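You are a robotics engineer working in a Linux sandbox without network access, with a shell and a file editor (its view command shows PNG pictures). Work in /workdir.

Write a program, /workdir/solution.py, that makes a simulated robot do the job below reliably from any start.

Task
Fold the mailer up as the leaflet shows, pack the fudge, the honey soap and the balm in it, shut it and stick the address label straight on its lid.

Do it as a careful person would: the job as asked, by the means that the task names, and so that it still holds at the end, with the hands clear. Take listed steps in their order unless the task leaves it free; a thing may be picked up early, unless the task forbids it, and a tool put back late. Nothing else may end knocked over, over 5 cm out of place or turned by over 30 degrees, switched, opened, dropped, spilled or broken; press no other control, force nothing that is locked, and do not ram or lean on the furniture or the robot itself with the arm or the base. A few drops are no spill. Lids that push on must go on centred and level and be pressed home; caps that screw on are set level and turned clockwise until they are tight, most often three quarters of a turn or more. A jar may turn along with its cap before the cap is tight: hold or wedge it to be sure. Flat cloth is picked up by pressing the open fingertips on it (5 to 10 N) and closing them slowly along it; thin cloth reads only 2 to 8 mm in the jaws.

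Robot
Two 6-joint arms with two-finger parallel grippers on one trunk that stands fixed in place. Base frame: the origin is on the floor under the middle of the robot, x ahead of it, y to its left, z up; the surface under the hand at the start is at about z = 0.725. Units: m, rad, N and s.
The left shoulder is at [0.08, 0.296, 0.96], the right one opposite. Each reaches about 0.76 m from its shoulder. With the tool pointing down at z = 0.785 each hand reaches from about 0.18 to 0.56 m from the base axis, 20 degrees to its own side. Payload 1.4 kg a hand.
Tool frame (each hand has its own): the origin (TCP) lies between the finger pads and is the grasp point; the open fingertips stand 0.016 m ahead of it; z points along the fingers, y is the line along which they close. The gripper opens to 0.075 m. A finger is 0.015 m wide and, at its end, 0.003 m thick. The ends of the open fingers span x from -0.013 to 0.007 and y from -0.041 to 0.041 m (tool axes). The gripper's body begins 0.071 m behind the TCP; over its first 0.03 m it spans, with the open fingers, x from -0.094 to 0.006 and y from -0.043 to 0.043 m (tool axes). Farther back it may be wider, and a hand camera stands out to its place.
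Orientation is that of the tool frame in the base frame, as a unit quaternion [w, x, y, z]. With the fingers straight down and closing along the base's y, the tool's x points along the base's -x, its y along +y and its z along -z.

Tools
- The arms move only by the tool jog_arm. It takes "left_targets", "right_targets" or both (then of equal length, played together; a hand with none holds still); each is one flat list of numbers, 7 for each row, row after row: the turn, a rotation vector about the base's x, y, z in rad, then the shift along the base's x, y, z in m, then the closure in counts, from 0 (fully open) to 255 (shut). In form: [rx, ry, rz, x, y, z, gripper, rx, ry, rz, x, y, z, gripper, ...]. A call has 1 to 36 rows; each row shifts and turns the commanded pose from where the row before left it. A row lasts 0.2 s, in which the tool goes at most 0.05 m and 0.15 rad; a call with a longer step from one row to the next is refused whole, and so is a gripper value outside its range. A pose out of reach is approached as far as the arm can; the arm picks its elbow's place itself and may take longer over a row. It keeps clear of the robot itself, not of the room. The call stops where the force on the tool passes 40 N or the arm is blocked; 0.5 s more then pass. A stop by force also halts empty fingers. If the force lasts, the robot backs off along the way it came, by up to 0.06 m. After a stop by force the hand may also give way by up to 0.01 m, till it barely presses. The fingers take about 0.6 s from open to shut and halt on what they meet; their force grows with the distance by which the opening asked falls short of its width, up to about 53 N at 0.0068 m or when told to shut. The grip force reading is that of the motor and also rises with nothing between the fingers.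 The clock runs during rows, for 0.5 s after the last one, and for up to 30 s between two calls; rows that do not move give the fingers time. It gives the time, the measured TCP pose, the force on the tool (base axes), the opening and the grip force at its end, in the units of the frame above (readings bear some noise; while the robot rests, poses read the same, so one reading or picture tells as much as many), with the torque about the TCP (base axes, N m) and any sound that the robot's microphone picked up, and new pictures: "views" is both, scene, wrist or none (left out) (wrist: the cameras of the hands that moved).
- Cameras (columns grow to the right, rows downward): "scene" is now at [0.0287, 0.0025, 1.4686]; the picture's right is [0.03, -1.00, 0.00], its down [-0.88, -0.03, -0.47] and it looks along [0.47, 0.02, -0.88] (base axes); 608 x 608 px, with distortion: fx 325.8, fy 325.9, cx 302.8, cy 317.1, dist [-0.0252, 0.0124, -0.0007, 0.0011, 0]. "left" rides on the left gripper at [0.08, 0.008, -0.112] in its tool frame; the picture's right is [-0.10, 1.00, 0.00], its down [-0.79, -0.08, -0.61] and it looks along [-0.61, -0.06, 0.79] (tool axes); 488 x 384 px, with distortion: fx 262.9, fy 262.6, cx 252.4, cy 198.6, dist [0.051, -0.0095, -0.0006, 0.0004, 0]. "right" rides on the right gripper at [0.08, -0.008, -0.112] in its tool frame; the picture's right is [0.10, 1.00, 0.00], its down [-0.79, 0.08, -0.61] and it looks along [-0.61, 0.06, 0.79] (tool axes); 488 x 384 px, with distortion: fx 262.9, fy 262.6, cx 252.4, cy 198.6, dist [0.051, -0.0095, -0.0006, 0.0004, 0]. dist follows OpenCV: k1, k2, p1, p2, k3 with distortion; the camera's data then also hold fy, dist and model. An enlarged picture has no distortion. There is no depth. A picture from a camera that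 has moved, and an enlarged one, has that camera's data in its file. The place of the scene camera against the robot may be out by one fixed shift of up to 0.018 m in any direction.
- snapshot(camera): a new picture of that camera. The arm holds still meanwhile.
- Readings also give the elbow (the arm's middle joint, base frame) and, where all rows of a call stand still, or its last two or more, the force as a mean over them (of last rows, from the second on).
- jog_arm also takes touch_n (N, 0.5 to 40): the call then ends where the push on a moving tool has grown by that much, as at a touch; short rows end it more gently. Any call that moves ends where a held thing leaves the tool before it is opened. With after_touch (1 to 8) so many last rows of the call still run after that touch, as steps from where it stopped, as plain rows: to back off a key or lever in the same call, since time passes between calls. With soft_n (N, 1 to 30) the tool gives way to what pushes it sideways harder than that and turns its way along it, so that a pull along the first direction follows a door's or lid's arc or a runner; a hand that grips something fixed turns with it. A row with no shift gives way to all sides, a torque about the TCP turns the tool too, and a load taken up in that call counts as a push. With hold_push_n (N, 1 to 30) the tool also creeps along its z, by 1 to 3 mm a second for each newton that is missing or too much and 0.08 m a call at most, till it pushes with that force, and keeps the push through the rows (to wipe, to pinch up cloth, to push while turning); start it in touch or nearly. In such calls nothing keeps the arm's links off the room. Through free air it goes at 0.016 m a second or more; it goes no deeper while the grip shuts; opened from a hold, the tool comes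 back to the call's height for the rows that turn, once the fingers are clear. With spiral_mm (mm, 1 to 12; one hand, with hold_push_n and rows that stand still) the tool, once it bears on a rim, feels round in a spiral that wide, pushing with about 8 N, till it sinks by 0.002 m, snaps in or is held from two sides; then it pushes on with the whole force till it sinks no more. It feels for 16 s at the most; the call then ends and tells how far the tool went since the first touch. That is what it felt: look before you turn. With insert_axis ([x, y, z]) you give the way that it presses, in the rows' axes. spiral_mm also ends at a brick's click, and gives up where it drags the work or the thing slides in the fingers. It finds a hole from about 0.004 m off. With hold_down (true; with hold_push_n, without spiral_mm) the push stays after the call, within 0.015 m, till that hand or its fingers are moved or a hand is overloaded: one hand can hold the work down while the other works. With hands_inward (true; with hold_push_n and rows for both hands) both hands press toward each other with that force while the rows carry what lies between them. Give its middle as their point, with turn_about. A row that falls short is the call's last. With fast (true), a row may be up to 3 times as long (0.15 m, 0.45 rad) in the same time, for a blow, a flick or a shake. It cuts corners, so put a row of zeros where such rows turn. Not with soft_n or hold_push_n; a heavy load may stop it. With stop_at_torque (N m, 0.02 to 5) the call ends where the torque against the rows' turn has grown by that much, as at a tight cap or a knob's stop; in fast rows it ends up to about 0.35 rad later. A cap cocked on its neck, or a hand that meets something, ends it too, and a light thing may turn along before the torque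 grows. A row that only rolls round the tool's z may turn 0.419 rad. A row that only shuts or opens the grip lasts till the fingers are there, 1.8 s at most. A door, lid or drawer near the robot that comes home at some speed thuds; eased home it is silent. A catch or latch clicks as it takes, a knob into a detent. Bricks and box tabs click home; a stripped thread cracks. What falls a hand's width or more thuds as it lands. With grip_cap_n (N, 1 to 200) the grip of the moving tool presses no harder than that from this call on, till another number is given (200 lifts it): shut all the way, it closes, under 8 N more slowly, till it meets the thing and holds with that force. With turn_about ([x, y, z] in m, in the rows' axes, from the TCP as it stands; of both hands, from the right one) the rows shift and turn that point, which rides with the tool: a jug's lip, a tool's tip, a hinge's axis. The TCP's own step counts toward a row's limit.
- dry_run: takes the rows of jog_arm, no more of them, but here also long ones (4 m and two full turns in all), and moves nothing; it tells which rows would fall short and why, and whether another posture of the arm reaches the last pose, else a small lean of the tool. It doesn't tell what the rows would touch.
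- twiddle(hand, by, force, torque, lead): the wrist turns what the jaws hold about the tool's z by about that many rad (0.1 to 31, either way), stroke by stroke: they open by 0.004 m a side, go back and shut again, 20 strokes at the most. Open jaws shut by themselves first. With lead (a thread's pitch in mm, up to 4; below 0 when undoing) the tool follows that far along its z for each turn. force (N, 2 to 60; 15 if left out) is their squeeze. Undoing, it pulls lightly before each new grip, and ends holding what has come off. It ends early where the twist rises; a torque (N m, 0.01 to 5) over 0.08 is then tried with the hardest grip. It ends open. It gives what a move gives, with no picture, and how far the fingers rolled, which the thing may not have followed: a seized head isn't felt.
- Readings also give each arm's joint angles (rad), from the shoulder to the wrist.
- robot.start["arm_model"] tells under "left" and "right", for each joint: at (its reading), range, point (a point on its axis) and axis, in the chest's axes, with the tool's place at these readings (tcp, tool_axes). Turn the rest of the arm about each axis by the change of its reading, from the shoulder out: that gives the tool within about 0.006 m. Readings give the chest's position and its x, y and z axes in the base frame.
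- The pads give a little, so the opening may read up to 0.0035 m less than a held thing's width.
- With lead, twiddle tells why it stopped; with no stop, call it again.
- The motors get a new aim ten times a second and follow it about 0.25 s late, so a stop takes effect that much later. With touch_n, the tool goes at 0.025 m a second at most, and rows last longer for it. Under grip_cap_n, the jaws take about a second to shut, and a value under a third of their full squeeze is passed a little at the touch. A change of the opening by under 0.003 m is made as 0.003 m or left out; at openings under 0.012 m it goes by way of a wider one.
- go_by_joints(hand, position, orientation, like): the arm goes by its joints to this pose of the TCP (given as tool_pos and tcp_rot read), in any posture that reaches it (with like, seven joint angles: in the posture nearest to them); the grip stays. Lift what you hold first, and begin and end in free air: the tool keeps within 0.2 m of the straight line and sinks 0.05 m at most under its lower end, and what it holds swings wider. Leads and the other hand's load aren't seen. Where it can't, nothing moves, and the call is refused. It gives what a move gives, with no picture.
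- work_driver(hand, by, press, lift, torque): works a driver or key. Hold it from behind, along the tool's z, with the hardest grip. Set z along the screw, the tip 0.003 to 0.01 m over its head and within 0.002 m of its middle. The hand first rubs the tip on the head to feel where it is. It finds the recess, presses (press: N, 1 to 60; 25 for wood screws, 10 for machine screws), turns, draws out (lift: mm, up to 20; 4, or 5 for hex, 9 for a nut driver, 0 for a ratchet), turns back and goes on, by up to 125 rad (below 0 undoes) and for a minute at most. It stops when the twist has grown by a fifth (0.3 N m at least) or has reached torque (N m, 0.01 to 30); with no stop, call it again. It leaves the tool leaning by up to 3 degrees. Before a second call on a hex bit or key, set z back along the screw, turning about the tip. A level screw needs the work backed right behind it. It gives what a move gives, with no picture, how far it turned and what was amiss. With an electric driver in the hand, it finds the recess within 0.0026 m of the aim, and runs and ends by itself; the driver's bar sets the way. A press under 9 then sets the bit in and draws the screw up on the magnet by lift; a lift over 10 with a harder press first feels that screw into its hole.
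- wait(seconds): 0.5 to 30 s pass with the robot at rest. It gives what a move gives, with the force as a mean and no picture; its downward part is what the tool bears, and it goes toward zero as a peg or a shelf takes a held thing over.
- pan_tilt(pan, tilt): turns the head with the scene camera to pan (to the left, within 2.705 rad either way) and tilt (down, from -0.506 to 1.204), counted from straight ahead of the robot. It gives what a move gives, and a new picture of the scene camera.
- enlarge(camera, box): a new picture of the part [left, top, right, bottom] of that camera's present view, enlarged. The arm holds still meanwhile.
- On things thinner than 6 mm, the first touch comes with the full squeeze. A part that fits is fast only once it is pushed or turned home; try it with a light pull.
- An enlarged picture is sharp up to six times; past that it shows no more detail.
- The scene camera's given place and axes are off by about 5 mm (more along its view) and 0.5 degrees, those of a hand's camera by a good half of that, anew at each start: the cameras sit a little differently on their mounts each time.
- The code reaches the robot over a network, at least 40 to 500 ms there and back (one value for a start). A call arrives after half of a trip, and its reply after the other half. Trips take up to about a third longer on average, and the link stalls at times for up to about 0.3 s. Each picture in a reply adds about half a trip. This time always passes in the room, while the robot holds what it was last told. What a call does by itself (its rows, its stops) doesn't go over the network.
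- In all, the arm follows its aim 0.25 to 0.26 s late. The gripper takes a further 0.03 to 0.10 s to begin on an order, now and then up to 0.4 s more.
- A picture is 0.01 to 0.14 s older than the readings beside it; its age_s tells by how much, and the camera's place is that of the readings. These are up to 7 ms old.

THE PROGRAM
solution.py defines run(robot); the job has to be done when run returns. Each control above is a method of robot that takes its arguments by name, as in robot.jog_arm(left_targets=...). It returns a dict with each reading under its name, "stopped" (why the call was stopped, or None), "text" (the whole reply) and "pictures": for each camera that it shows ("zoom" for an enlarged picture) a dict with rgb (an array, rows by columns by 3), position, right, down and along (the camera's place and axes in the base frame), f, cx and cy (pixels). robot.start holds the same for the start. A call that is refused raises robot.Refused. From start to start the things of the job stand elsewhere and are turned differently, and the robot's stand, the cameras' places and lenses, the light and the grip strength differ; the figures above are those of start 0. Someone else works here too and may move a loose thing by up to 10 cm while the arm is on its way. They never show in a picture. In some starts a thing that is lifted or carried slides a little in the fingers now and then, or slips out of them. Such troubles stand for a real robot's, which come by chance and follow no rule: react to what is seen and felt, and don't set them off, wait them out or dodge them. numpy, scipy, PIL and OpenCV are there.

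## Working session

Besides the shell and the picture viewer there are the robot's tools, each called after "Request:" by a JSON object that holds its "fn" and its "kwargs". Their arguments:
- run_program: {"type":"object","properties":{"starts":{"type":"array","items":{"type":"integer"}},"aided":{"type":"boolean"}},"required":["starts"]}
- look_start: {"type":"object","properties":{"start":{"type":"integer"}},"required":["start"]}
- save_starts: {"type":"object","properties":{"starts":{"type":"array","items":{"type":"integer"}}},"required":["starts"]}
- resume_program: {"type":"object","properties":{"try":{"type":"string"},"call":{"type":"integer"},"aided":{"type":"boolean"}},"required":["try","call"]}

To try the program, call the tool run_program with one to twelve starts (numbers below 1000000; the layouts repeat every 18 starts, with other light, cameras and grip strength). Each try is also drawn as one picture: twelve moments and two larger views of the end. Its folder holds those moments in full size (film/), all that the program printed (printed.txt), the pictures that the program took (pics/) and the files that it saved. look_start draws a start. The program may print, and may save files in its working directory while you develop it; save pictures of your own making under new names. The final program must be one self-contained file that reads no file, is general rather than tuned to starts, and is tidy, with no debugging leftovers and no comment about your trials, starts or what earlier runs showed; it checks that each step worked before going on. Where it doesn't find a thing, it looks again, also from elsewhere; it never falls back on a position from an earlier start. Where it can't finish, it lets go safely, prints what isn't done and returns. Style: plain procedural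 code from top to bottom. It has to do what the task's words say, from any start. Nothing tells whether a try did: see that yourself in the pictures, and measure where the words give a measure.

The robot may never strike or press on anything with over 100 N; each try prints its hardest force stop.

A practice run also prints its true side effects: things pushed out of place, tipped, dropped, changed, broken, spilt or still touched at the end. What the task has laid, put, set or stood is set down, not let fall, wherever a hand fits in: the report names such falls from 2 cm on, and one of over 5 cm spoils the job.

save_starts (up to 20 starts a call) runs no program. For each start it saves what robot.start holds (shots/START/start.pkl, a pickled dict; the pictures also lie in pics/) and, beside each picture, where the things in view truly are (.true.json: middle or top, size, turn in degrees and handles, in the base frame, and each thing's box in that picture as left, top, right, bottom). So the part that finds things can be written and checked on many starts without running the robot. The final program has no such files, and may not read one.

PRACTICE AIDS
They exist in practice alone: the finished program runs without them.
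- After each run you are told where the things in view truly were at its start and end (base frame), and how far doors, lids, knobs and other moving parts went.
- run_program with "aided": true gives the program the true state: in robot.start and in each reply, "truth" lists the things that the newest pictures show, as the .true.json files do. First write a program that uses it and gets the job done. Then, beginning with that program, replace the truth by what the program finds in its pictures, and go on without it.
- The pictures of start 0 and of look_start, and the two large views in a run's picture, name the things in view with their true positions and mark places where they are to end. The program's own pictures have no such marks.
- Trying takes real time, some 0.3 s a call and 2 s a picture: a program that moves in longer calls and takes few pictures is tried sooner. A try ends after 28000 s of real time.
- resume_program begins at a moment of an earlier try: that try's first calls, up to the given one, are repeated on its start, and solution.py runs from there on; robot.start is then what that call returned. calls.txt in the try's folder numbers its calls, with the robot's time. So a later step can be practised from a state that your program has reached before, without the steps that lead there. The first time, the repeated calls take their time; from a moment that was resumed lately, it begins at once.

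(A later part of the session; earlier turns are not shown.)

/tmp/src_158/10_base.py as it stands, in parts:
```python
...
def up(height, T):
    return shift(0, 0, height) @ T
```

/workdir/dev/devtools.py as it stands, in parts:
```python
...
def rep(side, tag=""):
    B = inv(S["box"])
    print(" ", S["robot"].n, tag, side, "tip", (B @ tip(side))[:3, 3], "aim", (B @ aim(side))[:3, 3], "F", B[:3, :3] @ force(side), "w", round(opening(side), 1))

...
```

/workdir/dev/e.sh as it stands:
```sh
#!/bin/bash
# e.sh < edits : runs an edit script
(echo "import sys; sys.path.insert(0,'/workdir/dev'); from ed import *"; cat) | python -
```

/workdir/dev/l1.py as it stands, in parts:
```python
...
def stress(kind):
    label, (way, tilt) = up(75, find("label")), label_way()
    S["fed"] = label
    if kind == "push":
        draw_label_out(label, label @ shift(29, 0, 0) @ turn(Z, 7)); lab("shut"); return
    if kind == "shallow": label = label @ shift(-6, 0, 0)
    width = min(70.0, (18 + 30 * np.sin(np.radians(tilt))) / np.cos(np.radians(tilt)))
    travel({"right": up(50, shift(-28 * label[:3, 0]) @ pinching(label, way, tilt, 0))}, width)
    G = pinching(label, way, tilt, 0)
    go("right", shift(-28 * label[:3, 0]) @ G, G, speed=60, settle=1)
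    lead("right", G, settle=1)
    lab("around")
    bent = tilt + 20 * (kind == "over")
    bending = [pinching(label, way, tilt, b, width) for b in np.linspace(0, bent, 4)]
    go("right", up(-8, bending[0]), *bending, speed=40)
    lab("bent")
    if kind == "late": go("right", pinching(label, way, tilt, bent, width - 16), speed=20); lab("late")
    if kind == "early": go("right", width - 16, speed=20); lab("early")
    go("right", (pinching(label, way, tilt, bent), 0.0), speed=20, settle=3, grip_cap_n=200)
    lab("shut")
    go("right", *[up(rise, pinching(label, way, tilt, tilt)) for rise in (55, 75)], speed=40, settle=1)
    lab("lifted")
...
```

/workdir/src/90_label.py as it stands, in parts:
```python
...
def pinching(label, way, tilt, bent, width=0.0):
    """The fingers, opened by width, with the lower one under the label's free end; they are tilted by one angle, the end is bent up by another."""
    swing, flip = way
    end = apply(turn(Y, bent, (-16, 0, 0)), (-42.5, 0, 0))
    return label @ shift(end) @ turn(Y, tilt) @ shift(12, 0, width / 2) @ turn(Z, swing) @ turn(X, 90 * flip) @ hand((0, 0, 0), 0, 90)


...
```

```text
truly, at the start (base frame, m): mailer middle [0.299, 0.044, 0.726], turned -106.0 degrees; fudge middle [0.525, 0.278, 0.734], turned -86.0 degrees; mailer inside top [0.303, 0.043, 0.728], turned -106.0 degrees; honey soap middle [0.402, 0.307, 0.734], turned -36.0 degrees; balm middle [0.206, 0.425, 0.734], turned 22.0 degrees; address label middle [0.301, -0.318, 0.8], turned -57.0 degrees; mailer right outer wall middle [0.264, -0.076, 0.726], turned to -0.0 degrees (shut 90.0, open 0.0); mailer right wall top middle [0.254, -0.11, 0.726], turned to 0.0 degrees (shut 90.0, open 0.0); mailer right front ear middle [0.184, -0.042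, 0.726], turned to -0.0 degrees (shut 90.0, open 0.0); mailer right back ear middle [0.35, -0.09, 0.726], turned to 0.0 degrees (shut 90.0, open 0.0); mailer front wall middle [0.215, 0.068, 0.726], turned to 0.0 degrees (shut 90.0, open 0.0); mailer back wall middle [0.384, 0.02, 0.726], turned to -0.0 degrees (shut 90.0, open 0.0); mailer right inner wall middle [0.245, -0.142, 0.726], turned to 0.0 degrees (shut 90.0, open 0.0); mailer right lid wing middle [0.437, -0.106, 0.726], turned to 0.0 degrees (shut 90.0, open 0.0); mailer left outer wall middle [0.334, 0.164, 0.726], turned to -0.0 degrees (shut 90.0, open 0.0); mailer left inner wall middle [0.353, 0.231, 0.726], turned to 0.0 degrees (shut 90.0, open 0.0)
truly, at the end (base frame, m): mailer middle [0.299, 0.044, 0.726], turned -106.0 degrees; fudge middle [0.525, 0.278, 0.734], turned -86.0 degrees; mailer inside top [0.303, 0.043, 0.728], turned -106.0 degrees; honey soap middle [0.402, 0.307, 0.734], turned -36.0 degrees; balm middle [0.206, 0.425, 0.734], turned 22.0 degrees; address label middle [0.299, -0.322, 0.858], turned -58.0 degrees; label feeder middle [0.335, -0.296, 0.762], turned -57.0 degrees; mailer right inner wall middle [0.245, -0.142, 0.726], turned to 0.0 degrees (shut 90.0, open 0.0); mailer right wall top middle [0.254, -0.11, 0.726], turned to 0.0 degrees (shut 90.0, open 0.0); mailer right back ear middle [0.35, -0.09, 0.726], turned to 0.0 degrees (shut 90.0, open 0.0); mailer right outer wall middle [0.264, -0.076, 0.726], turned to -0.0 degrees (shut 90.0, open 0.0); mailer right lid wing middle [0.437, -0.106, 0.726], turned to 0.0 degrees (shut 90.0, open 0.0); mailer right front ear middle [0.184, -0.042, 0.726], turned to -0.0 degrees (shut 90.0, open 0.0); mailer left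 inner wall middle [0.353, 0.231, 0.726], turned to 0.0 degrees (shut 90.0, open 0.0); mailer left wall top middle [0.343, 0.198, 0.726], turned to 0.0 degrees (shut 90.0, open 0.0); mailer left front ear middle [0.248, 0.179, 0.726], turned to -0.0 degrees (shut 90.0, open 0.0)
truly, parts that move: mailer right outer wall turns from 90 (shut) to 0 (open) degrees: -0 at the start, -0 to -0 on the way, -0 at the end; mailer right wall top turns from 90 (shut) to 0 (open) degrees: 0 at the start, 0 to 0 on the way, 0 at the end; mailer right front ear turns from 90 (shut) to 0 (open) degrees: -0 at the start, -0 to -0 on the way, -0 at the end; mailer right back ear turns from 90 (shut) to 0 (open) degrees: 0 at the start, 0 to 0 on the way, 0 at the end; mailer front wall turns from 90 (shut) to 0 (open) degrees: 0 at the start, 0 to 0 on the way, 0 at the end; mailer back wall turns from 90 (shut) to 0 (open) degrees: -0 at the start, -0 to -0 on the way, -0 at the end; mailer right inner wall turns from 90 (shut) to 0 (open) degrees: 0 at the start, 0 to 0 on the way, 0 at the end; mailer right lid wing turns from 90 (shut) to 0 (open) degrees: 0 at the start, 0 to 0 on the way, 0 at the end
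KIND early
after [0.299, -0.322, 0.858] 49

start 1077: the program ran to its end; ended at 70 s after 57 calls; force stops 0; side effects: hp label is still touched; picture: runs/161_start1077/film.png
truly, at the start (base frame, m): mailer middle [0.299, 0.044, 0.726], turned -106.0 degrees; fudge middle [0.525, 0.278, 0.734], turned -86.0 degrees; mailer inside top [0.303, 0.043, 0.728], turned -106.0 degrees; honey soap middle [0.402, 0.307, 0.734], turned -36.0 degrees; balm middle [0.205, 0.425, 0.734], turned 22.0 degrees; address label middle [0.301, -0.318, 0.8], turned -57.0 degrees; mailer right outer wall middle [0.264, -0.076, 0.726], turned to -0.0 degrees (shut 90.0, open 0.0); mailer right wall top middle [0.254, -0.109, 0.726], turned to 0.0 degrees (shut 90.0, open 0.0); mailer left inner wall middle [0.353, 0.231, 0.726], turned to 0.0 degrees (shut 90.0, open 0.0); mailer right front ear middle [0.184, -0.042, 0.726], turned to -0.0 degrees (shut 90.0, open 0.0); mailer right back ear middle [0.35, -0.09, 0.726], turned to 0.0 degrees (shut 90.0, open 0.0); mailer left wall top middle [0.343, 0.198, 0.726], turned to 0.0 degrees (shut 90.0, open 0.0); mailer right inner wall middle [0.245, -0.142, 0.726], turned to 0.0 degrees (shut 90.0, open 0.0); mailer left outer wall middle [0.334, 0.164, 0.726], turned to -0.0 degrees (shut 90.0, open 0.0); mailer left front ear middle [0.248, 0.179, 0.726], turned to -0.0 degrees (shut 90.0, open 0.0); mailer front wall middle [0.215, 0.068, 0.726], turned to 0.0 degrees (shut 90.0, open 0.0)
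truly, at the end (base frame, m): mailer middle [0.299, 0.044, 0.726], turned -106.0 degrees; fudge middle [0.525, 0.278, 0.734], turned -86.0 degrees; mailer inside top [0.303, 0.043, 0.728], turned -106.0 degrees; honey soap middle [0.402, 0.307, 0.734], turned -36.0 degrees; balm middle [0.205, 0.425, 0.734], turned 22.0 degrees; address label middle [0.301, -0.316, 0.853], turned -54.0 degrees; label feeder middle [0.335, -0.296, 0.762], turned -57.0 degrees; mailer left inner wall middle [0.353, 0.231, 0.726], turned to 0.0 degrees (shut 90.0, open 0.0); mailer right inner wall middle [0.245, -0.142, 0.726], turned to 0.0 degrees (shut 90.0, open 0.0); mailer left wall top middle [0.343, 0.198, 0.726], turned to 0.0 degrees (shut 90.0, open 0.0); mailer left front ear middle [0.248, 0.179, 0.726], turned to -0.0 degrees (shut 90.0, open 0.0); mailer left outer wall middle [0.334, 0.164, 0.726], turned to -0.0 degrees (shut 90.0, open 0.0); mailer right wall top middle [0.254, -0.109, 0.726], turned to 0.0 degrees (shut 90.0, open 0.0); mailer right back ear middle [0.35, -0.09, 0.726], turned to 0.0 degrees (shut 90.0, open 0.0); mailer right outer wall middle [0.264, -0.076, 0.726], turned to -0.0 degrees (shut 90.0, open 0.0); mailer right lid wing middle [0.437, -0.106, 0.726], turned to 0.0 degrees (shut 90.0, open 0.0)
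truly, parts that move: mailer right outer wall turns from 90 (shut) to 0 (open) degrees: -0 at the start, -0 to -0 on the way, -0 at the end; mailer right wall top turns from 90 (shut) to 0 (open) degrees: 0 at the start, 0 to 0 on the way, 0 at the end; mailer left inner wall turns from 90 (shut) to 0 (open) degrees: 0 at the start, 0 to 0 on the way, 0 at the end; mailer right front ear turns from 90 (shut) to 0 (open) degrees: -0 at the start, -0 to -0 on the way, -0 at the end; mailer right back ear turns from 90 (shut) to 0 (open) degrees: 0 at the start, 0 to 0 on the way, 0 at the end; mailer left wall top turns from 90 (shut) to 0 (open) degrees: 0 at the start, 0 to 0 on the way, 0 at the end; mailer right inner wall turns from 90 (shut) to 0 (open) degrees: 0 at the start, 0 to 0 on the way, 0 at the end; mailer left outer wall turns from 90 (shut) to 0 (open) degrees: -0 at the start, -0 to -0 on the way, -0 at the end
KIND over
after [0.301, -0.316, 0.853] 50

start 1095: the program ran to its end; ended at 62 s after 47 calls; force stops 0; side effects: hp label is still touched; picture: runs/161_start1095/film.png
truly, at the start (base frame, m): mailer middle [0.299, 0.044, 0.726], turned -106.0 degrees; fudge middle [0.525, 0.278, 0.734], turned -86.0 degrees; mailer inside top [0.303, 0.043, 0.728], turned -106.0 degrees; honey soap middle [0.402, 0.307, 0.734], turned -36.0 degrees; balm middle [0.206, 0.425, 0.734], turned 22.0 degrees; address label middle [0.301, -0.318, 0.8], turned -57.0 degrees; mailer right outer wall middle [0.264, -0.076, 0.726], turned to -0.0 degrees (shut 90.0, open 0.0); mailer left inner wall middle [0.353, 0.231, 0.726], turned to 0.0 degrees (shut 90.0, open 0.0); mailer right wall top middle [0.254, -0.11, 0.726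], turned to 0.0 degrees (shut 90.0, open 0.0); mailer right front ear middle [0.184, -0.042, 0.726], turned to -0.0 degrees (shut 90.0, open 0.0); mailer right back ear middle [0.35, -0.09, 0.726], turned to 0.0 degrees (shut 90.0, open 0.0); mailer front wall middle [0.215, 0.068, 0.726], turned to 0.0 degrees (shut 90.0, open 0.0); mailer back wall middle [0.384, 0.02, 0.726], turned to -0.0 degrees (shut 90.0, open 0.0); mailer left wall top middle [0.343, 0.198, 0.726], turned to 0.0 degrees (shut 90.0, open 0.0); mailer right inner wall middle [0.245, -0.142, 0.726], turned to 0.0 degrees (shut 90.0, open 0.0); mailer left outer wall middle [0.334, 0.164, 0.726], turned to -0.0 degrees (shut 90.0, open 0.0)
truly, at the end (base frame, m): mailer middle [0.299, 0.044, 0.726], turned -106.0 degrees; fudge middle [0.525, 0.278, 0.734], turned -86.0 degrees; mailer inside top [0.303, 0.043, 0.728], turned -106.0 degrees; honey soap middle [0.402, 0.307, 0.734], turned -36.0 degrees; balm middle [0.206, 0.425, 0.734], turned 22.0 degrees; address label middle [0.297, -0.324, 0.861], turned -57.0 degrees; label feeder middle [0.335, -0.296, 0.762], turned -57.0 degrees; mailer right inner wall middle [0.245, -0.142, 0.726], turned to 0.0 degrees (shut 90.0, open 0.0); mailer right wall top middle [0.254, -0.11, 0.726], turned to 0.0 degrees (shut 90.0, open 0.0); mailer right back ear middle [0.35, -0.09, 0.726], turned to 0.0 degrees (shut 90.0, open 0.0); mailer right outer wall middle [0.264, -0.076, 0.726], turned to -0.0 degrees (shut 90.0, open 0.0); mailer right lid wing middle [0.437, -0.106, 0.726], turned to 0.0 degrees (shut 90.0, open 0.0); mailer right front ear middle [0.184, -0.042, 0.726], turned to -0.0 degrees (shut 90.0, open 0.0); mailer left inner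 wall middle [0.353, 0.231, 0.726], turned to 0.0 degrees (shut 90.0, open 0.0); mailer left wall top middle [0.343, 0.198, 0.726], turned to 0.0 degrees (shut 90.0, open 0.0); mailer left front ear middle [0.248, 0.179, 0.726], turned to -0.0 degrees (shut 90.0, open 0.0)
truly, parts that move: mailer right outer wall turns from 90 (shut) to 0 (open) degrees: -0 at the start, -0 to -0 on the way, -0 at the end; mailer left inner wall turns from 90 (shut) to 0 (open) degrees: 0 at the start, 0 to 0 on the way, 0 at the end; mailer right wall top turns from 90 (shut) to 0 (open) degrees: 0 at the start, 0 to 0 on the way, 0 at the end; mailer right front ear turns from 90 (shut) to 0 (open) degrees: -0 at the start, -0 to -0 on the way, -0 at the end; mailer right back ear turns from 90 (shut) to 0 (open) degrees: 0 at the start, 0 to 0 on the way, 0 at the end; mailer front wall turns from 90 (shut) to 0 (open) degrees: 0 at the start, 0 to 0 on the way, 0 at the end; mailer back wall turns from 90 (shut) to 0 (open) degrees: -0 at the start, -0 to -0 on the way, -0 at the end; mailer left wall top turns from 90 (shut) to 0 (open) degrees: 0 at the start, 0 to 0 on the way, 0 at the end
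KIND late
after [0.297, -0.324, 0.861] 49

start 1113: the program ran to its end; ended at 59 s after 47 calls; force stops 0; side effects: hp label is still touched; picture: runs/161_start1113/film.png
truly, at the start (base frame, m): mailer middle [0.299, 0.044, 0.726], turned -106.0 degrees; fudge middle [0.525, 0.278, 0.734], turned -86.0 degrees; mailer inside top [0.303, 0.043, 0.728], turned -106.0 degrees; honey soap middle [0.402, 0.307, 0.734], turned -36.0 degrees; balm middle [0.206, 0.425, 0.734], turned 22.0 degrees; address label middle [0.301, -0.318, 0.8], turned -57.0 degrees; mailer right outer wall middle [0.264, -0.076, 0.726], turned to -0.0 degrees (shut 90.0, open 0.0); mailer right wall top middle [0.254, -0.11, 0.726], turned to 0.0 degrees (shut 90.0, open 0.0); mailer right back ear middle [0.35, -0.09, 0.726], turned to 0.0 degrees (shut 90.0, open 0.0); mailer right front ear middle [0.184, -0.042, 0.726], turned to -0.0 degrees (shut 90.0, open 0.0); mailer right inner wall middle [0.245, -0.142, 0.726], turned to 0.0 degrees (shut 90.0, open 0.0); mailer back wall middle [0.384, 0.02, 0.726], turned to -0.0 degrees (shut 90.0, open 0.0); mailer front wall middle [0.215, 0.068, 0.726], turned to 0.0 degrees (shut 90.0, open 0.0); mailer right lid wing middle [0.437, -0.106, 0.726], turned to 0.0 degrees (shut 90.0, open 0.0); mailer lid middle [0.466, -0.004, 0.726], turned to -0.0 degrees (shut 90.0, open 0.0); mailer left outer wall middle [0.334, 0.164, 0.726], turned to -0.0 degrees (shut 90.0, open 0.0)
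truly, at the end (base frame, m): mailer middle [0.299, 0.044, 0.726], turned -106.0 degrees; fudge middle [0.525, 0.278, 0.734], turned -86.0 degrees; mailer inside top [0.303, 0.043, 0.728], turned -106.0 degrees; honey soap middle [0.402, 0.307, 0.734], turned -36.0 degrees; balm middle [0.206, 0.425, 0.734], turned 22.0 degrees; address label middle [0.298, -0.323, 0.859], turned -57.0 degrees; label feeder middle [0.335, -0.296, 0.762], turned -57.0 degrees; mailer right inner wall middle [0.245, -0.142, 0.726], turned to 0.0 degrees (shut 90.0, open 0.0); mailer right wall top middle [0.254, -0.11, 0.726], turned to 0.0 degrees (shut 90.0, open 0.0); mailer right back ear middle [0.35, -0.09, 0.726], turned to 0.0 degrees (shut 90.0, open 0.0); mailer right outer wall middle [0.264, -0.076, 0.726], turned to -0.0 degrees (shut 90.0, open 0.0); mailer right lid wing middle [0.437, -0.106, 0.726], turned to 0.0 degrees (shut 90.0, open 0.0); mailer right front ear middle [0.184, -0.042, 0.726], turned to -0.0 degrees (shut 90.0, open 0.0); mailer left inner wall middle [0.353, 0.231, 0.726], turned to 0.0 degrees (shut 90.0, open 0.0); mailer left wall top middle [0.343, 0.198, 0.726], turned to 0.0 degrees (shut 90.0, open 0.0); mailer left front ear middle [0.248, 0.179, 0.726], turned to -0.0 degrees (shut 90.0, open 0.0)
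truly, parts that move: mailer right outer wall turns from 90 (shut) to 0 (open) degrees: -0 at the start, -0 to -0 on the way, -0 at the end; mailer right wall top turns from 90 (shut) to 0 (open) degrees: 0 at the start, 0 to 0 on the way, 0 at the end; mailer right back ear turns from 90 (shut) to 0 (open) degrees: 0 at the start, 0 to 0 on the way, 0 at the end; mailer right front ear turns from 90 (shut) to 0 (open) degrees: -0 at the start, -0 to -0 on the way, -0 at the end; mailer right inner wall turns from 90 (shut) to 0 (open) degrees: 0 at the start, 0 to 0 on the way, 0 at the end; mailer back wall turns from 90 (shut) to 0 (open) degrees: -0 at the start, -0 to -0 on the way, -0 at the end; mailer front wall turns from 90 (shut) to 0 (open) degrees: 0 at the start, 0 to 0 on the way, 0 at the end; mailer right lid wing turns from 90 (shut) to 0 (open) degrees: 0 at the start, 0 to 0 on the way, 0 at the end
KIND early
after [0.298, -0.323, 0.859] 50

start 1131: the program ran to its end; ended at 65 s after 45 calls; force stops 0; side effects: hp label is still touched; picture: runs/161_start1131/film.png
truly, at the start (base frame, m): mailer middle [0.299, 0.044, 0.726], turned -106.0 degrees; fudge middle [0.525, 0.278, 0.734], turned -86.0 degrees; mailer inside top [0.303, 0.043, 0.728], turned -106.0 degrees; honey soap middle [0.402, 0.307, 0.734], turned -36.0 degrees; balm middle [0.206, 0.425, 0.734], turned 22.0 degrees; address label middle [0.301, -0.318, 0.8], turned -57.0 degrees; mailer right outer wall middle [0.264, -0.076, 0.726], turned to -0.0 degrees (shut 90.0, open 0.0); mailer front wall middle [0.215, 0.068, 0.726], turned to 0.0 degrees (shut 90.0, open 0.0); mailer right front ear middle [0.184, -0.042, 0.726], turned to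 -0.0 degrees (shut 90.0, open 0.0); mailer back wall middle [0.384, 0.02, 0.726], turned to -0.0 degrees (shut 90.0, open 0.0); mailer right wall top middle [0.254, -0.11, 0.726], turned to 0.0 degrees (shut 90.0, open 0.0); mailer right back ear middle [0.35, -0.09, 0.726], turned to 0.0 degrees (shut 90.0, open 0.0); mailer right inner wall middle [0.245, -0.142, 0.726], turned to 0.0 degrees (shut 90.0, open 0.0); mailer left outer wall middle [0.334, 0.164, 0.726], turned to -0.0 degrees (shut 90.0, open 0.0); mailer left front ear middle [0.248, 0.179, 0.726], turned to -0.0 degrees (shut 90.0, open 0.0); mailer left back ear middle [0.414, 0.13, 0.726], turned to 0.0 degrees (shut 90.0, open 0.0)
truly, at the end (base frame, m): mailer middle [0.299, 0.044, 0.726], turned -106.0 degrees; fudge middle [0.525, 0.278, 0.734], turned -86.0 degrees; mailer inside top [0.303, 0.043, 0.728], turned -106.0 degrees; honey soap middle [0.402, 0.307, 0.734], turned -36.0 degrees; balm middle [0.206, 0.425, 0.734], turned 22.0 degrees; address label middle [0.295, -0.324, 0.859], turned -57.0 degrees; label feeder middle [0.335, -0.296, 0.762], turned -57.0 degrees; mailer right inner wall middle [0.245, -0.142, 0.726], turned to 0.0 degrees (shut 90.0, open 0.0); mailer right wall top middle [0.254, -0.11, 0.726], turned to 0.0 degrees (shut 90.0, open 0.0); mailer right back ear middle [0.35, -0.09, 0.726], turned to 0.0 degrees (shut 90.0, open 0.0); mailer right outer wall middle [0.264, -0.076, 0.726], turned to -0.0 degrees (shut 90.0, open 0.0); mailer right lid wing middle [0.437, -0.106, 0.726], turned to 0.0 degrees (shut 90.0, open 0.0); mailer right front ear middle [0.184, -0.042, 0.726], turned to -0.0 degrees (shut 90.0, open 0.0); mailer left inner wall middle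 [0.353, 0.231, 0.726], turned to 0.0 degrees (shut 90.0, open 0.0); mailer left wall top middle [0.343, 0.198, 0.726], turned to 0.0 degrees (shut 90.0, open 0.0); mailer left front ear middle [0.248, 0.179, 0.726], turned to -0.0 degrees (shut 90.0, open 0.0)
truly, parts that move: mailer right outer wall turns from 90 (shut) to 0 (open) degrees: -0 at the start, -0 to -0 on the way, -0 at the end; mailer front wall turns from 90 (shut) to 0 (open) degrees: 0 at the start, 0 to 0 on the way, 0 at the end; mailer right front ear turns from 90 (shut) to 0 (open) degrees: -0 at the start, -0 to -0 on the way, -0 at the end; mailer back wall turns from 90 (shut) to 0 (open) degrees: -0 at the start, -0 to -0 on the way, -0 at the end; mailer right wall top turns from 90 (shut) to 0 (open) degrees: 0 at the start, 0 to 0 on the way, 0 at the end; mailer right back ear turns from 90 (shut) to 0 (open) degrees: 0 at the start, 0 to 0 on the way, 0 at the end; mailer right inner wall turns from 90 (shut) to 0 (open) degrees: 0 at the start, 0 to 0 on the way, 0 at the end; mailer left outer wall turns from 90 (shut) to 0 (open) degrees: -0 at the start, -0 to -0 on the way, -0 at the end
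KIND shallow
after [0.295, -0.324, 0.859] 49

start 1149: the program ran to its end; ended at 68 s after 62 calls; force stops 0; side effects: hp label is still touched; picture: runs/161_start1149/film.png
truly, at the start (base frame, m): mailer middle [0.299, 0.044, 0.726], turned -106.0 degrees; fudge middle [0.525, 0.278, 0.734], turned -86.0 degrees; mailer inside top [0.303, 0.043, 0.728], turned -106.0 degrees; honey soap middle [0.402, 0.307, 0.734], turned -36.0 degrees; balm middle [0.206, 0.425, 0.734], turned 22.0 degrees; address label middle [0.301, -0.318, 0.8], turned -57.0 degrees; mailer right outer wall middle [0.264, -0.076, 0.726], turned to -0.0 degrees (shut 90.0, open 0.0); mailer right wall top middle [0.254, -0.11, 0.726], turned to 0.0 degrees (shut 90.0, open 0.0); mailer left inner wall middle [0.353, 0.231, 0.726], turned to 0.0 degrees (shut 90.0, open 0.0); mailer right front ear middle [0.184, -0.042, 0.726], turned to -0.0 degrees (shut 90.0, open 0.0); mailer right back ear middle [0.35, -0.09, 0.726], turned to 0.0 degrees (shut 90.0, open 0.0); mailer right inner wall middle [0.245, -0.142, 0.726], turned to 0.0 degrees (shut 90.0, open 0.0); mailer left wall top middle [0.343, 0.198, 0.726], turned to 0.0 degrees (shut 90.0, open 0.0); mailer front wall middle [0.215, 0.068, 0.726], turned to 0.0 degrees (shut 90.0, open 0.0); mailer back wall middle [0.384, 0.02, 0.726], turned to -0.0 degrees (shut 90.0, open 0.0); mailer left outer wall middle [0.334, 0.164, 0.726], turned to -0.0 degrees (shut 90.0, open 0.0)
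truly, at the end (base frame, m): mailer middle [0.299, 0.044, 0.726], turned -106.0 degrees; fudge middle [0.525, 0.278, 0.734], turned -86.0 degrees; mailer inside top [0.303, 0.043, 0.728], turned -106.0 degrees; honey soap middle [0.402, 0.307, 0.734], turned -36.0 degrees; balm middle [0.206, 0.425, 0.734], turned 22.0 degrees; address label middle [0.294, -0.324, 0.865], turned -57.0 degrees; label feeder middle [0.335, -0.296, 0.762], turned -57.0 degrees; mailer right inner wall middle [0.245, -0.142, 0.726], turned to 0.0 degrees (shut 90.0, open 0.0); mailer right wall top middle [0.254, -0.11, 0.726], turned to 0.0 degrees (shut 90.0, open 0.0); mailer right back ear middle [0.35, -0.09, 0.726], turned to 0.0 degrees (shut 90.0, open 0.0); mailer right outer wall middle [0.264, -0.076, 0.726], turned to -0.0 degrees (shut 90.0, open 0.0); mailer right lid wing middle [0.437, -0.106, 0.726], turned to 0.0 degrees (shut 90.0, open 0.0); mailer right front ear middle [0.184, -0.042, 0.726], turned to -0.0 degrees (shut 90.0, open 0.0); mailer left inner wall middle [0.353, 0.231, 0.726], turned to 0.0 degrees (shut 90.0, open 0.0); mailer left wall top middle [0.343, 0.198, 0.726], turned to 0.0 degrees (shut 90.0, open 0.0); mailer left front ear middle [0.248, 0.179, 0.726], turned to -0.0 degrees (shut 90.0, open 0.0)
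truly, parts that move: mailer right outer wall turns from 90 (shut) to 0 (open) degrees: -0 at the start, -0 to -0 on the way, -0 at the end; mailer right wall top turns from 90 (shut) to 0 (open) degrees: 0 at the start, 0 to 0 on the way, 0 at the end; mailer left inner wall turns from 90 (shut) to 0 (open) degrees: 0 at the start, 0 to 0 on the way, 0 at the end; mailer right front ear turns from 90 (shut) to 0 (open) degrees: -0 at the start, -0 to -0 on the way, -0 at the end; mailer right back ear turns from 90 (shut) to 0 (open) degrees: 0 at the start, 0 to 0 on the way, 0 at the end; mailer right inner wall turns from 90 (shut) to 0 (open) degrees: 0 at the start, 0 to 0 on the way, 0 at the end; mailer left wall top turns from 90 (shut) to 0 (open) degrees: 0 at the start, 0 to 0 on the way, 0 at the end; mailer front wall turns from 90 (shut) to 0 (open) degrees: 0 at the start, 0 to 0 on the way, 0 at the end
KIND push
after [0.301, -0.318, 0.8] 0
retaken [0.294, -0.324, 0.865] 49

start 1167: the program ran to its end; ended at 72 s after 47 calls; force stops 0; side effects: hp label is still touched; picture: runs/161_start1167/film.png
truly, at the start (base frame, m): mailer middle [0.299, 0.044, 0.726], turned -106.0 degrees; fudge middle [0.525, 0.278, 0.734], turned -86.0 degrees; mailer inside top [0.303, 0.043, 0.728], turned -106.0 degrees; honey soap middle [0.402, 0.307, 0.734], turned -36.0 degrees; balm middle [0.206, 0.425, 0.734], turned 22.0 degrees; address label middle [0.301, -0.318, 0.8], turned -57.0 degrees; mailer right outer wall middle [0.264, -0.076, 0.726], turned to -0.0 degrees (shut 90.0, open 0.0); mailer right front ear middle [0.184, -0.042, 0.726], turned to -0.0 degrees (shut 90.0, open 0.0); mailer front wall middle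 [0.215, 0.068, 0.726], turned to 0.0 degrees (shut 90.0, open 0.0); mailer right wall top middle [0.254, -0.11, 0.726], turned to 0.0 degrees (shut 90.0, open 0.0); mailer right back ear middle [0.35, -0.09, 0.726], turned to 0.0 degrees (shut 90.0, open 0.0); mailer back wall middle [0.384, 0.02, 0.726], turned to -0.0 degrees (shut 90.0, open 0.0); mailer left inner wall middle [0.353, 0.231, 0.726], turned to 0.0 degrees (shut 90.0, open 0.0); mailer left wall top middle [0.343, 0.198, 0.726], turned to 0.0 degrees (shut 90.0, open 0.0); mailer right inner wall middle [0.245, -0.142, 0.726], turned to 0.0 degrees (shut 90.0, open 0.0); mailer left outer wall middle [0.334, 0.164, 0.726], turned to -0.0 degrees (shut 90.0, open 0.0)
truly, at the end (base frame, m): mailer middle [0.299, 0.044, 0.726], turned -106.0 degrees; fudge middle [0.525, 0.278, 0.734], turned -86.0 degrees; mailer inside top [0.303, 0.043, 0.728], turned -106.0 degrees; honey soap middle [0.402, 0.307, 0.734], turned -36.0 degrees; balm middle [0.206, 0.425, 0.734], turned 22.0 degrees; address label middle [0.296, -0.322, 0.862], turned -57.0 degrees; label feeder middle [0.335, -0.296, 0.762], turned -57.0 degrees; mailer right inner wall middle [0.245, -0.142, 0.726], turned to 0.0 degrees (shut 90.0, open 0.0); mailer right wall top middle [0.254, -0.11, 0.726], turned to 0.0 degrees (shut 90.0, open 0.0); mailer right back ear middle [0.35, -0.09, 0.726], turned to 0.0 degrees (shut 90.0, open 0.0); mailer right outer wall middle [0.264, -0.076, 0.726], turned to -0.0 degrees (shut 90.0, open 0.0); mailer right lid wing middle [0.437, -0.106, 0.726], turned to 0.0 degrees (shut 90.0, open 0.0); mailer right front ear middle [0.184, -0.042, 0.726], turned to -0.0 degrees (shut 90.0, open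 0.0); mailer left inner wall middle [0.353, 0.231, 0.726], turned to 0.0 degrees (shut 90.0, open 0.0); mailer left wall top middle [0.343, 0.198, 0.726], turned to 0.0 degrees (shut 90.0, open 0.0); mailer left front ear middle [0.248, 0.179, 0.726], turned to -0.0 degrees (shut 90.0, open 0.0)
truly, parts that move: mailer right outer wall turns from 90 (shut) to 0 (open) degrees: -0 at the start, -0 to -0 on the way, -0 at the end; mailer right front ear turns from 90 (shut) to 0 (open) degrees: -0 at the start, -0 to -0 on the way, -0 at the end; mailer front wall turns from 90 (shut) to 0 (open) degrees: 0 at the start, 0 to 0 on the way, 0 at the end; mailer right wall top turns from 90 (shut) to 0 (open) degrees: 0 at the start, 0 to 0 on the way, 0 at the end; mailer right back ear turns from 90 (shut) to 0 (open) degrees: 0 at the start, 0 to 0 on the way, 0 at the end; mailer back wall turns from 90 (shut) to 0 (open) degrees: -0 at the start, -0 to -0 on the way, -0 at the end; mailer left inner wall turns from 90 (shut) to 0 (open) degrees: 0 at the start, 0 to 0 on the way, 0 at the end; mailer left wall top turns from 90 (shut) to 0 (open) degrees: 0 at the start, 0 to 0 on the way, 0 at the end
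KIND late
after [0.296, -0.322, 0.862] 49

start 1185: the program ran to its end; ended at 53 s after 45 calls; force stops 0; side effects: hp label is still touched; picture: runs/161_start1185/film.png
truly, at the start (base frame, m): mailer middle [0.299, 0.044, 0.726], turned -106.0 degrees; fudge middle [0.525, 0.278, 0.734], turned -86.0 degrees; mailer inside top [0.303, 0.043, 0.728], turned -106.0 degrees; honey soap middle [0.402, 0.307, 0.734], turned -36.0 degrees; balm middle [0.206, 0.425, 0.734], turned 22.0 degrees; address label middle [0.301, -0.318, 0.8], turned -57.0 degrees; mailer right outer wall middle [0.264, -0.076, 0.726], turned to -0.0 degrees (shut 90.0, open 0.0); mailer right front ear middle [0.184, -0.042, 0.726], turned to -0.0 degrees (shut 90.0, open 0.0); mailer right wall top middle [0.254, -0.11, 0.726], turned to 0.0 degrees (shut 90.0, open 0.0); mailer front wall middle [0.215, 0.068, 0.726], turned to 0.0 degrees (shut 90.0, open 0.0); mailer right back ear middle [0.35, -0.09, 0.726], turned to 0.0 degrees (shut 90.0, open 0.0); mailer back wall middle [0.384, 0.02, 0.726], turned to -0.0 degrees (shut 90.0, open 0.0); mailer left inner wall middle [0.353, 0.231, 0.726], turned to 0.0 degrees (shut 90.0, open 0.0); mailer right inner wall middle [0.245, -0.142, 0.726], turned to 0.0 degrees (shut 90.0, open 0.0); mailer left wall top middle [0.343, 0.198, 0.726], turned to 0.0 degrees (shut 90.0, open 0.0); mailer left outer wall middle [0.334, 0.164, 0.726], turned to -0.0 degrees (shut 90.0, open 0.0)
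truly, at the end (base frame, m): mailer middle [0.299, 0.044, 0.726], turned -106.0 degrees; fudge middle [0.525, 0.278, 0.734], turned -86.0 degrees; mailer inside top [0.303, 0.043, 0.728], turned -106.0 degrees; honey soap middle [0.402, 0.307, 0.734], turned -36.0 degrees; balm middle [0.206, 0.425, 0.734], turned 22.0 degrees; address label middle [0.294, -0.324, 0.859], turned -57.0 degrees; label feeder middle [0.335, -0.296, 0.762], turned -57.0 degrees; mailer right inner wall middle [0.245, -0.142, 0.726], turned to 0.0 degrees (shut 90.0, open 0.0); mailer right wall top middle [0.254, -0.11, 0.726], turned to 0.0 degrees (shut 90.0, open 0.0); mailer right back ear middle [0.35, -0.09, 0.726], turned to 0.0 degrees (shut 90.0, open 0.0); mailer right outer wall middle [0.264, -0.076, 0.726], turned to -0.0 degrees (shut 90.0, open 0.0); mailer right lid wing middle [0.437, -0.106, 0.726], turned to 0.0 degrees (shut 90.0, open 0.0); mailer right front ear middle [0.184, -0.042, 0.726], turned to -0.0 degrees (shut 90.0, open 0.0); mailer left inner wall middle [0.353, 0.231, 0.726], turned to 0.0 degrees (shut 90.0, open 0.0); mailer left wall top middle [0.343, 0.198, 0.726], turned to 0.0 degrees (shut 90.0, open 0.0); mailer left front ear middle [0.248, 0.179, 0.726], turned to -0.0 degrees (shut 90.0, open 0.0)
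truly, parts that move: mailer right outer wall turns from 90 (shut) to 0 (open) degrees: -0 at the start, -0 to -0 on the way, -0 at the end; mailer right front ear turns from 90 (shut) to 0 (open) degrees: -0 at the start, -0 to -0 on the way, -0 at the end; mailer right wall top turns from 90 (shut) to 0 (open) degrees: 0 at the start, 0 to 0 on the way, 0 at the end; mailer front wall turns from 90 (shut) to 0 (open) degrees: 0 at the start, 0 to 0 on the way, 0 at the end; mailer right back ear turns from 90 (shut) to 0 (open) degrees: 0 at the start, 0 to 0 on the way, 0 at the end; mailer back wall turns from 90 (shut) to 0 (open) degrees: -0 at the start, -0 to -0 on the way, -0 at the end; mailer left inner wall turns from 90 (shut) to 0 (open) degrees: 0 at the start, 0 to 0 on the way, 0 at the end; mailer right inner wall turns from 90 (shut) to 0 (open) degrees: 0 at the start, 0 to 0 on the way, 0 at the end
KIND shallow
after [0.294, -0.324, 0.859] 49

start 1203: the program ran to its end; ended at 59 s after 45 calls; force stops 0; side effects: hp label is still touched; picture: runs/161_start1203/film.png
truly, at the start (base frame, m): mailer middle [0.299, 0.044, 0.726], turned -106.0 degrees; fudge middle [0.525, 0.278, 0.734], turned -86.0 degrees; mailer inside top [0.303, 0.043, 0.728], turned -106.0 degrees; honey soap middle [0.402, 0.307, 0.734], turned -36.0 degrees; balm middle [0.206, 0.425, 0.734], turned 22.0 degrees; address label middle [0.301, -0.318, 0.8], turned -57.0 degrees; mailer right outer wall middle [0.264, -0.076, 0.726], turned to -0.0 degrees (shut 90.0, open 0.0); mailer right wall top middle [0.254, -0.11, 0.726], turned to 0.0 degrees (shut 90.0, open 0.0); mailer right front ear middle [0.184, -0.042, 0.726], turned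 to -0.0 degrees (shut 90.0, open 0.0); mailer right back ear middle [0.35, -0.09, 0.726], turned to 0.0 degrees (shut 90.0, open 0.0); mailer right inner wall middle [0.245, -0.142, 0.726], turned to 0.0 degrees (shut 90.0, open 0.0); mailer front wall middle [0.215, 0.068, 0.726], turned to 0.0 degrees (shut 90.0, open 0.0); mailer back wall middle [0.384, 0.02, 0.726], turned to -0.0 degrees (shut 90.0, open 0.0); mailer left inner wall middle [0.353, 0.231, 0.726], turned to 0.0 degrees (shut 90.0, open 0.0); mailer left wall top middle [0.343, 0.198, 0.726], turned to 0.0 degrees (shut 90.0, open 0.0); mailer right lid wing middle [0.437, -0.106, 0.726], turned to 0.0 degrees (shut 90.0, open 0.0)
truly, at the end (base frame, m): mailer middle [0.299, 0.044, 0.726], turned -106.0 degrees; fudge middle [0.525, 0.278, 0.734], turned -86.0 degrees; mailer inside top [0.303, 0.043, 0.728], turned -106.0 degrees; honey soap middle [0.402, 0.307, 0.734], turned -36.0 degrees; balm middle [0.206, 0.425, 0.734], turned 22.0 degrees; address label middle [0.294, -0.325, 0.858], turned -57.0 degrees; label feeder middle [0.335, -0.296, 0.762], turned -57.0 degrees; mailer right inner wall middle [0.245, -0.142, 0.726], turned to 0.0 degrees (shut 90.0, open 0.0); mailer right wall top middle [0.254, -0.11, 0.726], turned to 0.0 degrees (shut 90.0, open 0.0); mailer right back ear middle [0.35, -0.09, 0.726], turned to 0.0 degrees (shut 90.0, open 0.0); mailer right outer wall middle [0.264, -0.076, 0.726], turned to -0.0 degrees (shut 90.0, open 0.0); mailer right lid wing middle [0.437, -0.106, 0.726], turned to 0.0 degrees (shut 90.0, open 0.0); mailer right front ear middle [0.184, -0.042, 0.726], turned to -0.0 degrees (shut 90.0, open 0.0); mailer left inner wall middle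 [0.353, 0.231, 0.726], turned to 0.0 degrees (shut 90.0, open 0.0); mailer left wall top middle [0.343, 0.198, 0.726], turned to 0.0 degrees (shut 90.0, open 0.0); mailer left front ear middle [0.248, 0.179, 0.726], turned to -0.0 degrees (shut 90.0, open 0.0)
truly, parts that move: mailer right outer wall turns from 90 (shut) to 0 (open) degrees: -0 at the start, -0 to -0 on the way, -0 at the end; mailer right wall top turns from 90 (shut) to 0 (open) degrees: 0 at the start, 0 to 0 on the way, 0 at the end; mailer right front ear turns from 90 (shut) to 0 (open) degrees: -0 at the start, -0 to -0 on the way, -0 at the end; mailer right back ear turns from 90 (shut) to 0 (open) degrees: 0 at the start, 0 to 0 on the way, 0 at the end; mailer right inner wall turns from 90 (shut) to 0 (open) degrees: 0 at the start, 0 to 0 on the way, 0 at the end; mailer front wall turns from 90 (shut) to 0 (open) degrees: 0 at the start, 0 to 0 on the way, 0 at the end; mailer back wall turns from 90 (shut) to 0 (open) degrees: -0 at the start, -0 to -0 on the way, -0 at the end; mailer left inner wall turns from 90 (shut) to 0 (open) degrees: 0 at the start, 0 to 0 on the way, 0 at the end
KIND shallow
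after [0.294, -0.325, 0.858] 49
```

```bash
cd /workdir; for s in 1077 1149 1023 1059; do echo $s; grep "LAB\|slipped" runs/161_start$s/log.txt | sed 's/array//' | cut -c1-140; done
```

```text
1077
   LAB 51 around [0.4 0.5 1.2] 54.9 (([ 101.7, -347.4,   75.5]), 49, 0, [0.799, 0.801])
   LAB 53 bent [ 0.   0.  -1.6] 54.9 (([ 108.7, -339.2,   89.5]), 49, 0, [0.8, 0.829])
   LAB 55 shut [-0.4 -0.3  2.8] 0.3 (([ 115.1, -329. ,   87.5]), 52, 5, [0.8, 0.824])
   LAB 57 lifted [ 0.9 -0.1 -2.3] 0.3 (([ 101.2, -345.5,  128.5]), 52, 50, [0.82, 0.887])
1149
   LAB 47 shut [ 0.8  0.3 -0.9] 0.0 (([ 101.7, -347.4,   75.5]), 49, 0, [0.799, 0.801])
   slipped [0. 0. 0.] -4.020758256014762e-15
   LAB 56 around [-0.8  0.6 -0.9] 55.2 (([ 101.7, -347.4,   75.5]), 49, 0, [0.799, 0.801])
   LAB 58 bent [-0.7 -1.4 -1.7] 55.2 (([ 103.4, -345.9,   83.5]), 49, 0, [0.8, 0.817])
   LAB 60 shut [1.2 0.9 1.3] 0.4 (([ 102.7, -347.1,   87.5]), 49, 8, [0.8, 0.824])
   LAB 62 lifted [ 0.  -0.2 -1.4] 0.4 (([  96.6, -355.1,  140.5]), 49, 49, [0.833, 0.897])
1023
   LAB 39 around [ 1.2  0.1 -1.1] 55.1 (([ 101.7, -347.4,   75.5]), 49, 0, [0.799, 0.801])
   LAB 41 bent [-3.1 -0.1  1.9] 55.1 (([ 102.7, -347.1,   81.5]), 49, 0, [0.8, 0.811])
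   LAB 43 shut [0.4 1.6 3.2] 0.4 (([ 104. , -344.7,   85.5]), 48, 0, [0.8, 0.82])
   LAB 45 lifted [ 0.4 -0.1 -2.5] 0.4 (([  97.9, -355.8,  134.5]), 49, 49, [0.827, 0.89])
1059
   LAB 39 around [-1.5  0.9  1.3] 55.0 (([ 101.7, -347.4,   75.5]), 49, 0, [0.799, 0.801])
   LAB 41 bent [-0.9 -0.7 -1.7] 55.0 (([ 103.4, -345.9,   83.5]), 49, 0, [0.8, 0.816])
   LAB 43 early [-0.3 -2.  -1.1] 39.8 (([ 106.4, -341.9,   88.5]), 49, 0, [0.8, 0.825])
   LAB 45 shut [-0.4  2.7  2.6] 0.2 (([ 108.3, -341.4,   85.5]), 48, 0, [0.8, 0.82])
   LAB 47 lifted [ 0.9 -1.6 -2.4] 0.2 (([ 100.9, -351.8,  133.5]), 48, 49, [0.826, 0.89])
```

```bash
cd /workdir && dev/e.sh <<'E'
rep('''    bending = [pinching(label, way, tilt, bent, width) for bent in np.linspace(0, tilt, 4)]''',
'''    bent = min(tilt, 30)
    bending = [pinching(label, way, tilt, angle, width) for angle in np.linspace(0, bent, 4)]''')
rep('''(pinching(label, way, tilt, tilt), 0.0), speed=20, settle=3''','''(pinching(label, way, tilt, bent), 0.0), speed=12, settle=3''')
rep('''up(rise, pinching(label, way, tilt, tilt)) for rise in (55, 75)]''','''up(rise, pinching(label, way, tilt, bent)) for rise in (60, 80)]''')
rep('''"""Bends up the end that stands out from the feeder, pinches it and peels the label off."""''','''"""Bends up the end that stands out from the feeder, not so far that the label comes loose, pinches it and peels the label off."""''')
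E
sed -i 's/kind = ("push".*/kind = "over"/; s/tilt + 20 \* (kind/tilt + 38 * (kind/' dev/l1.py && python dev/build.py l1
```

```text
(no output)
```

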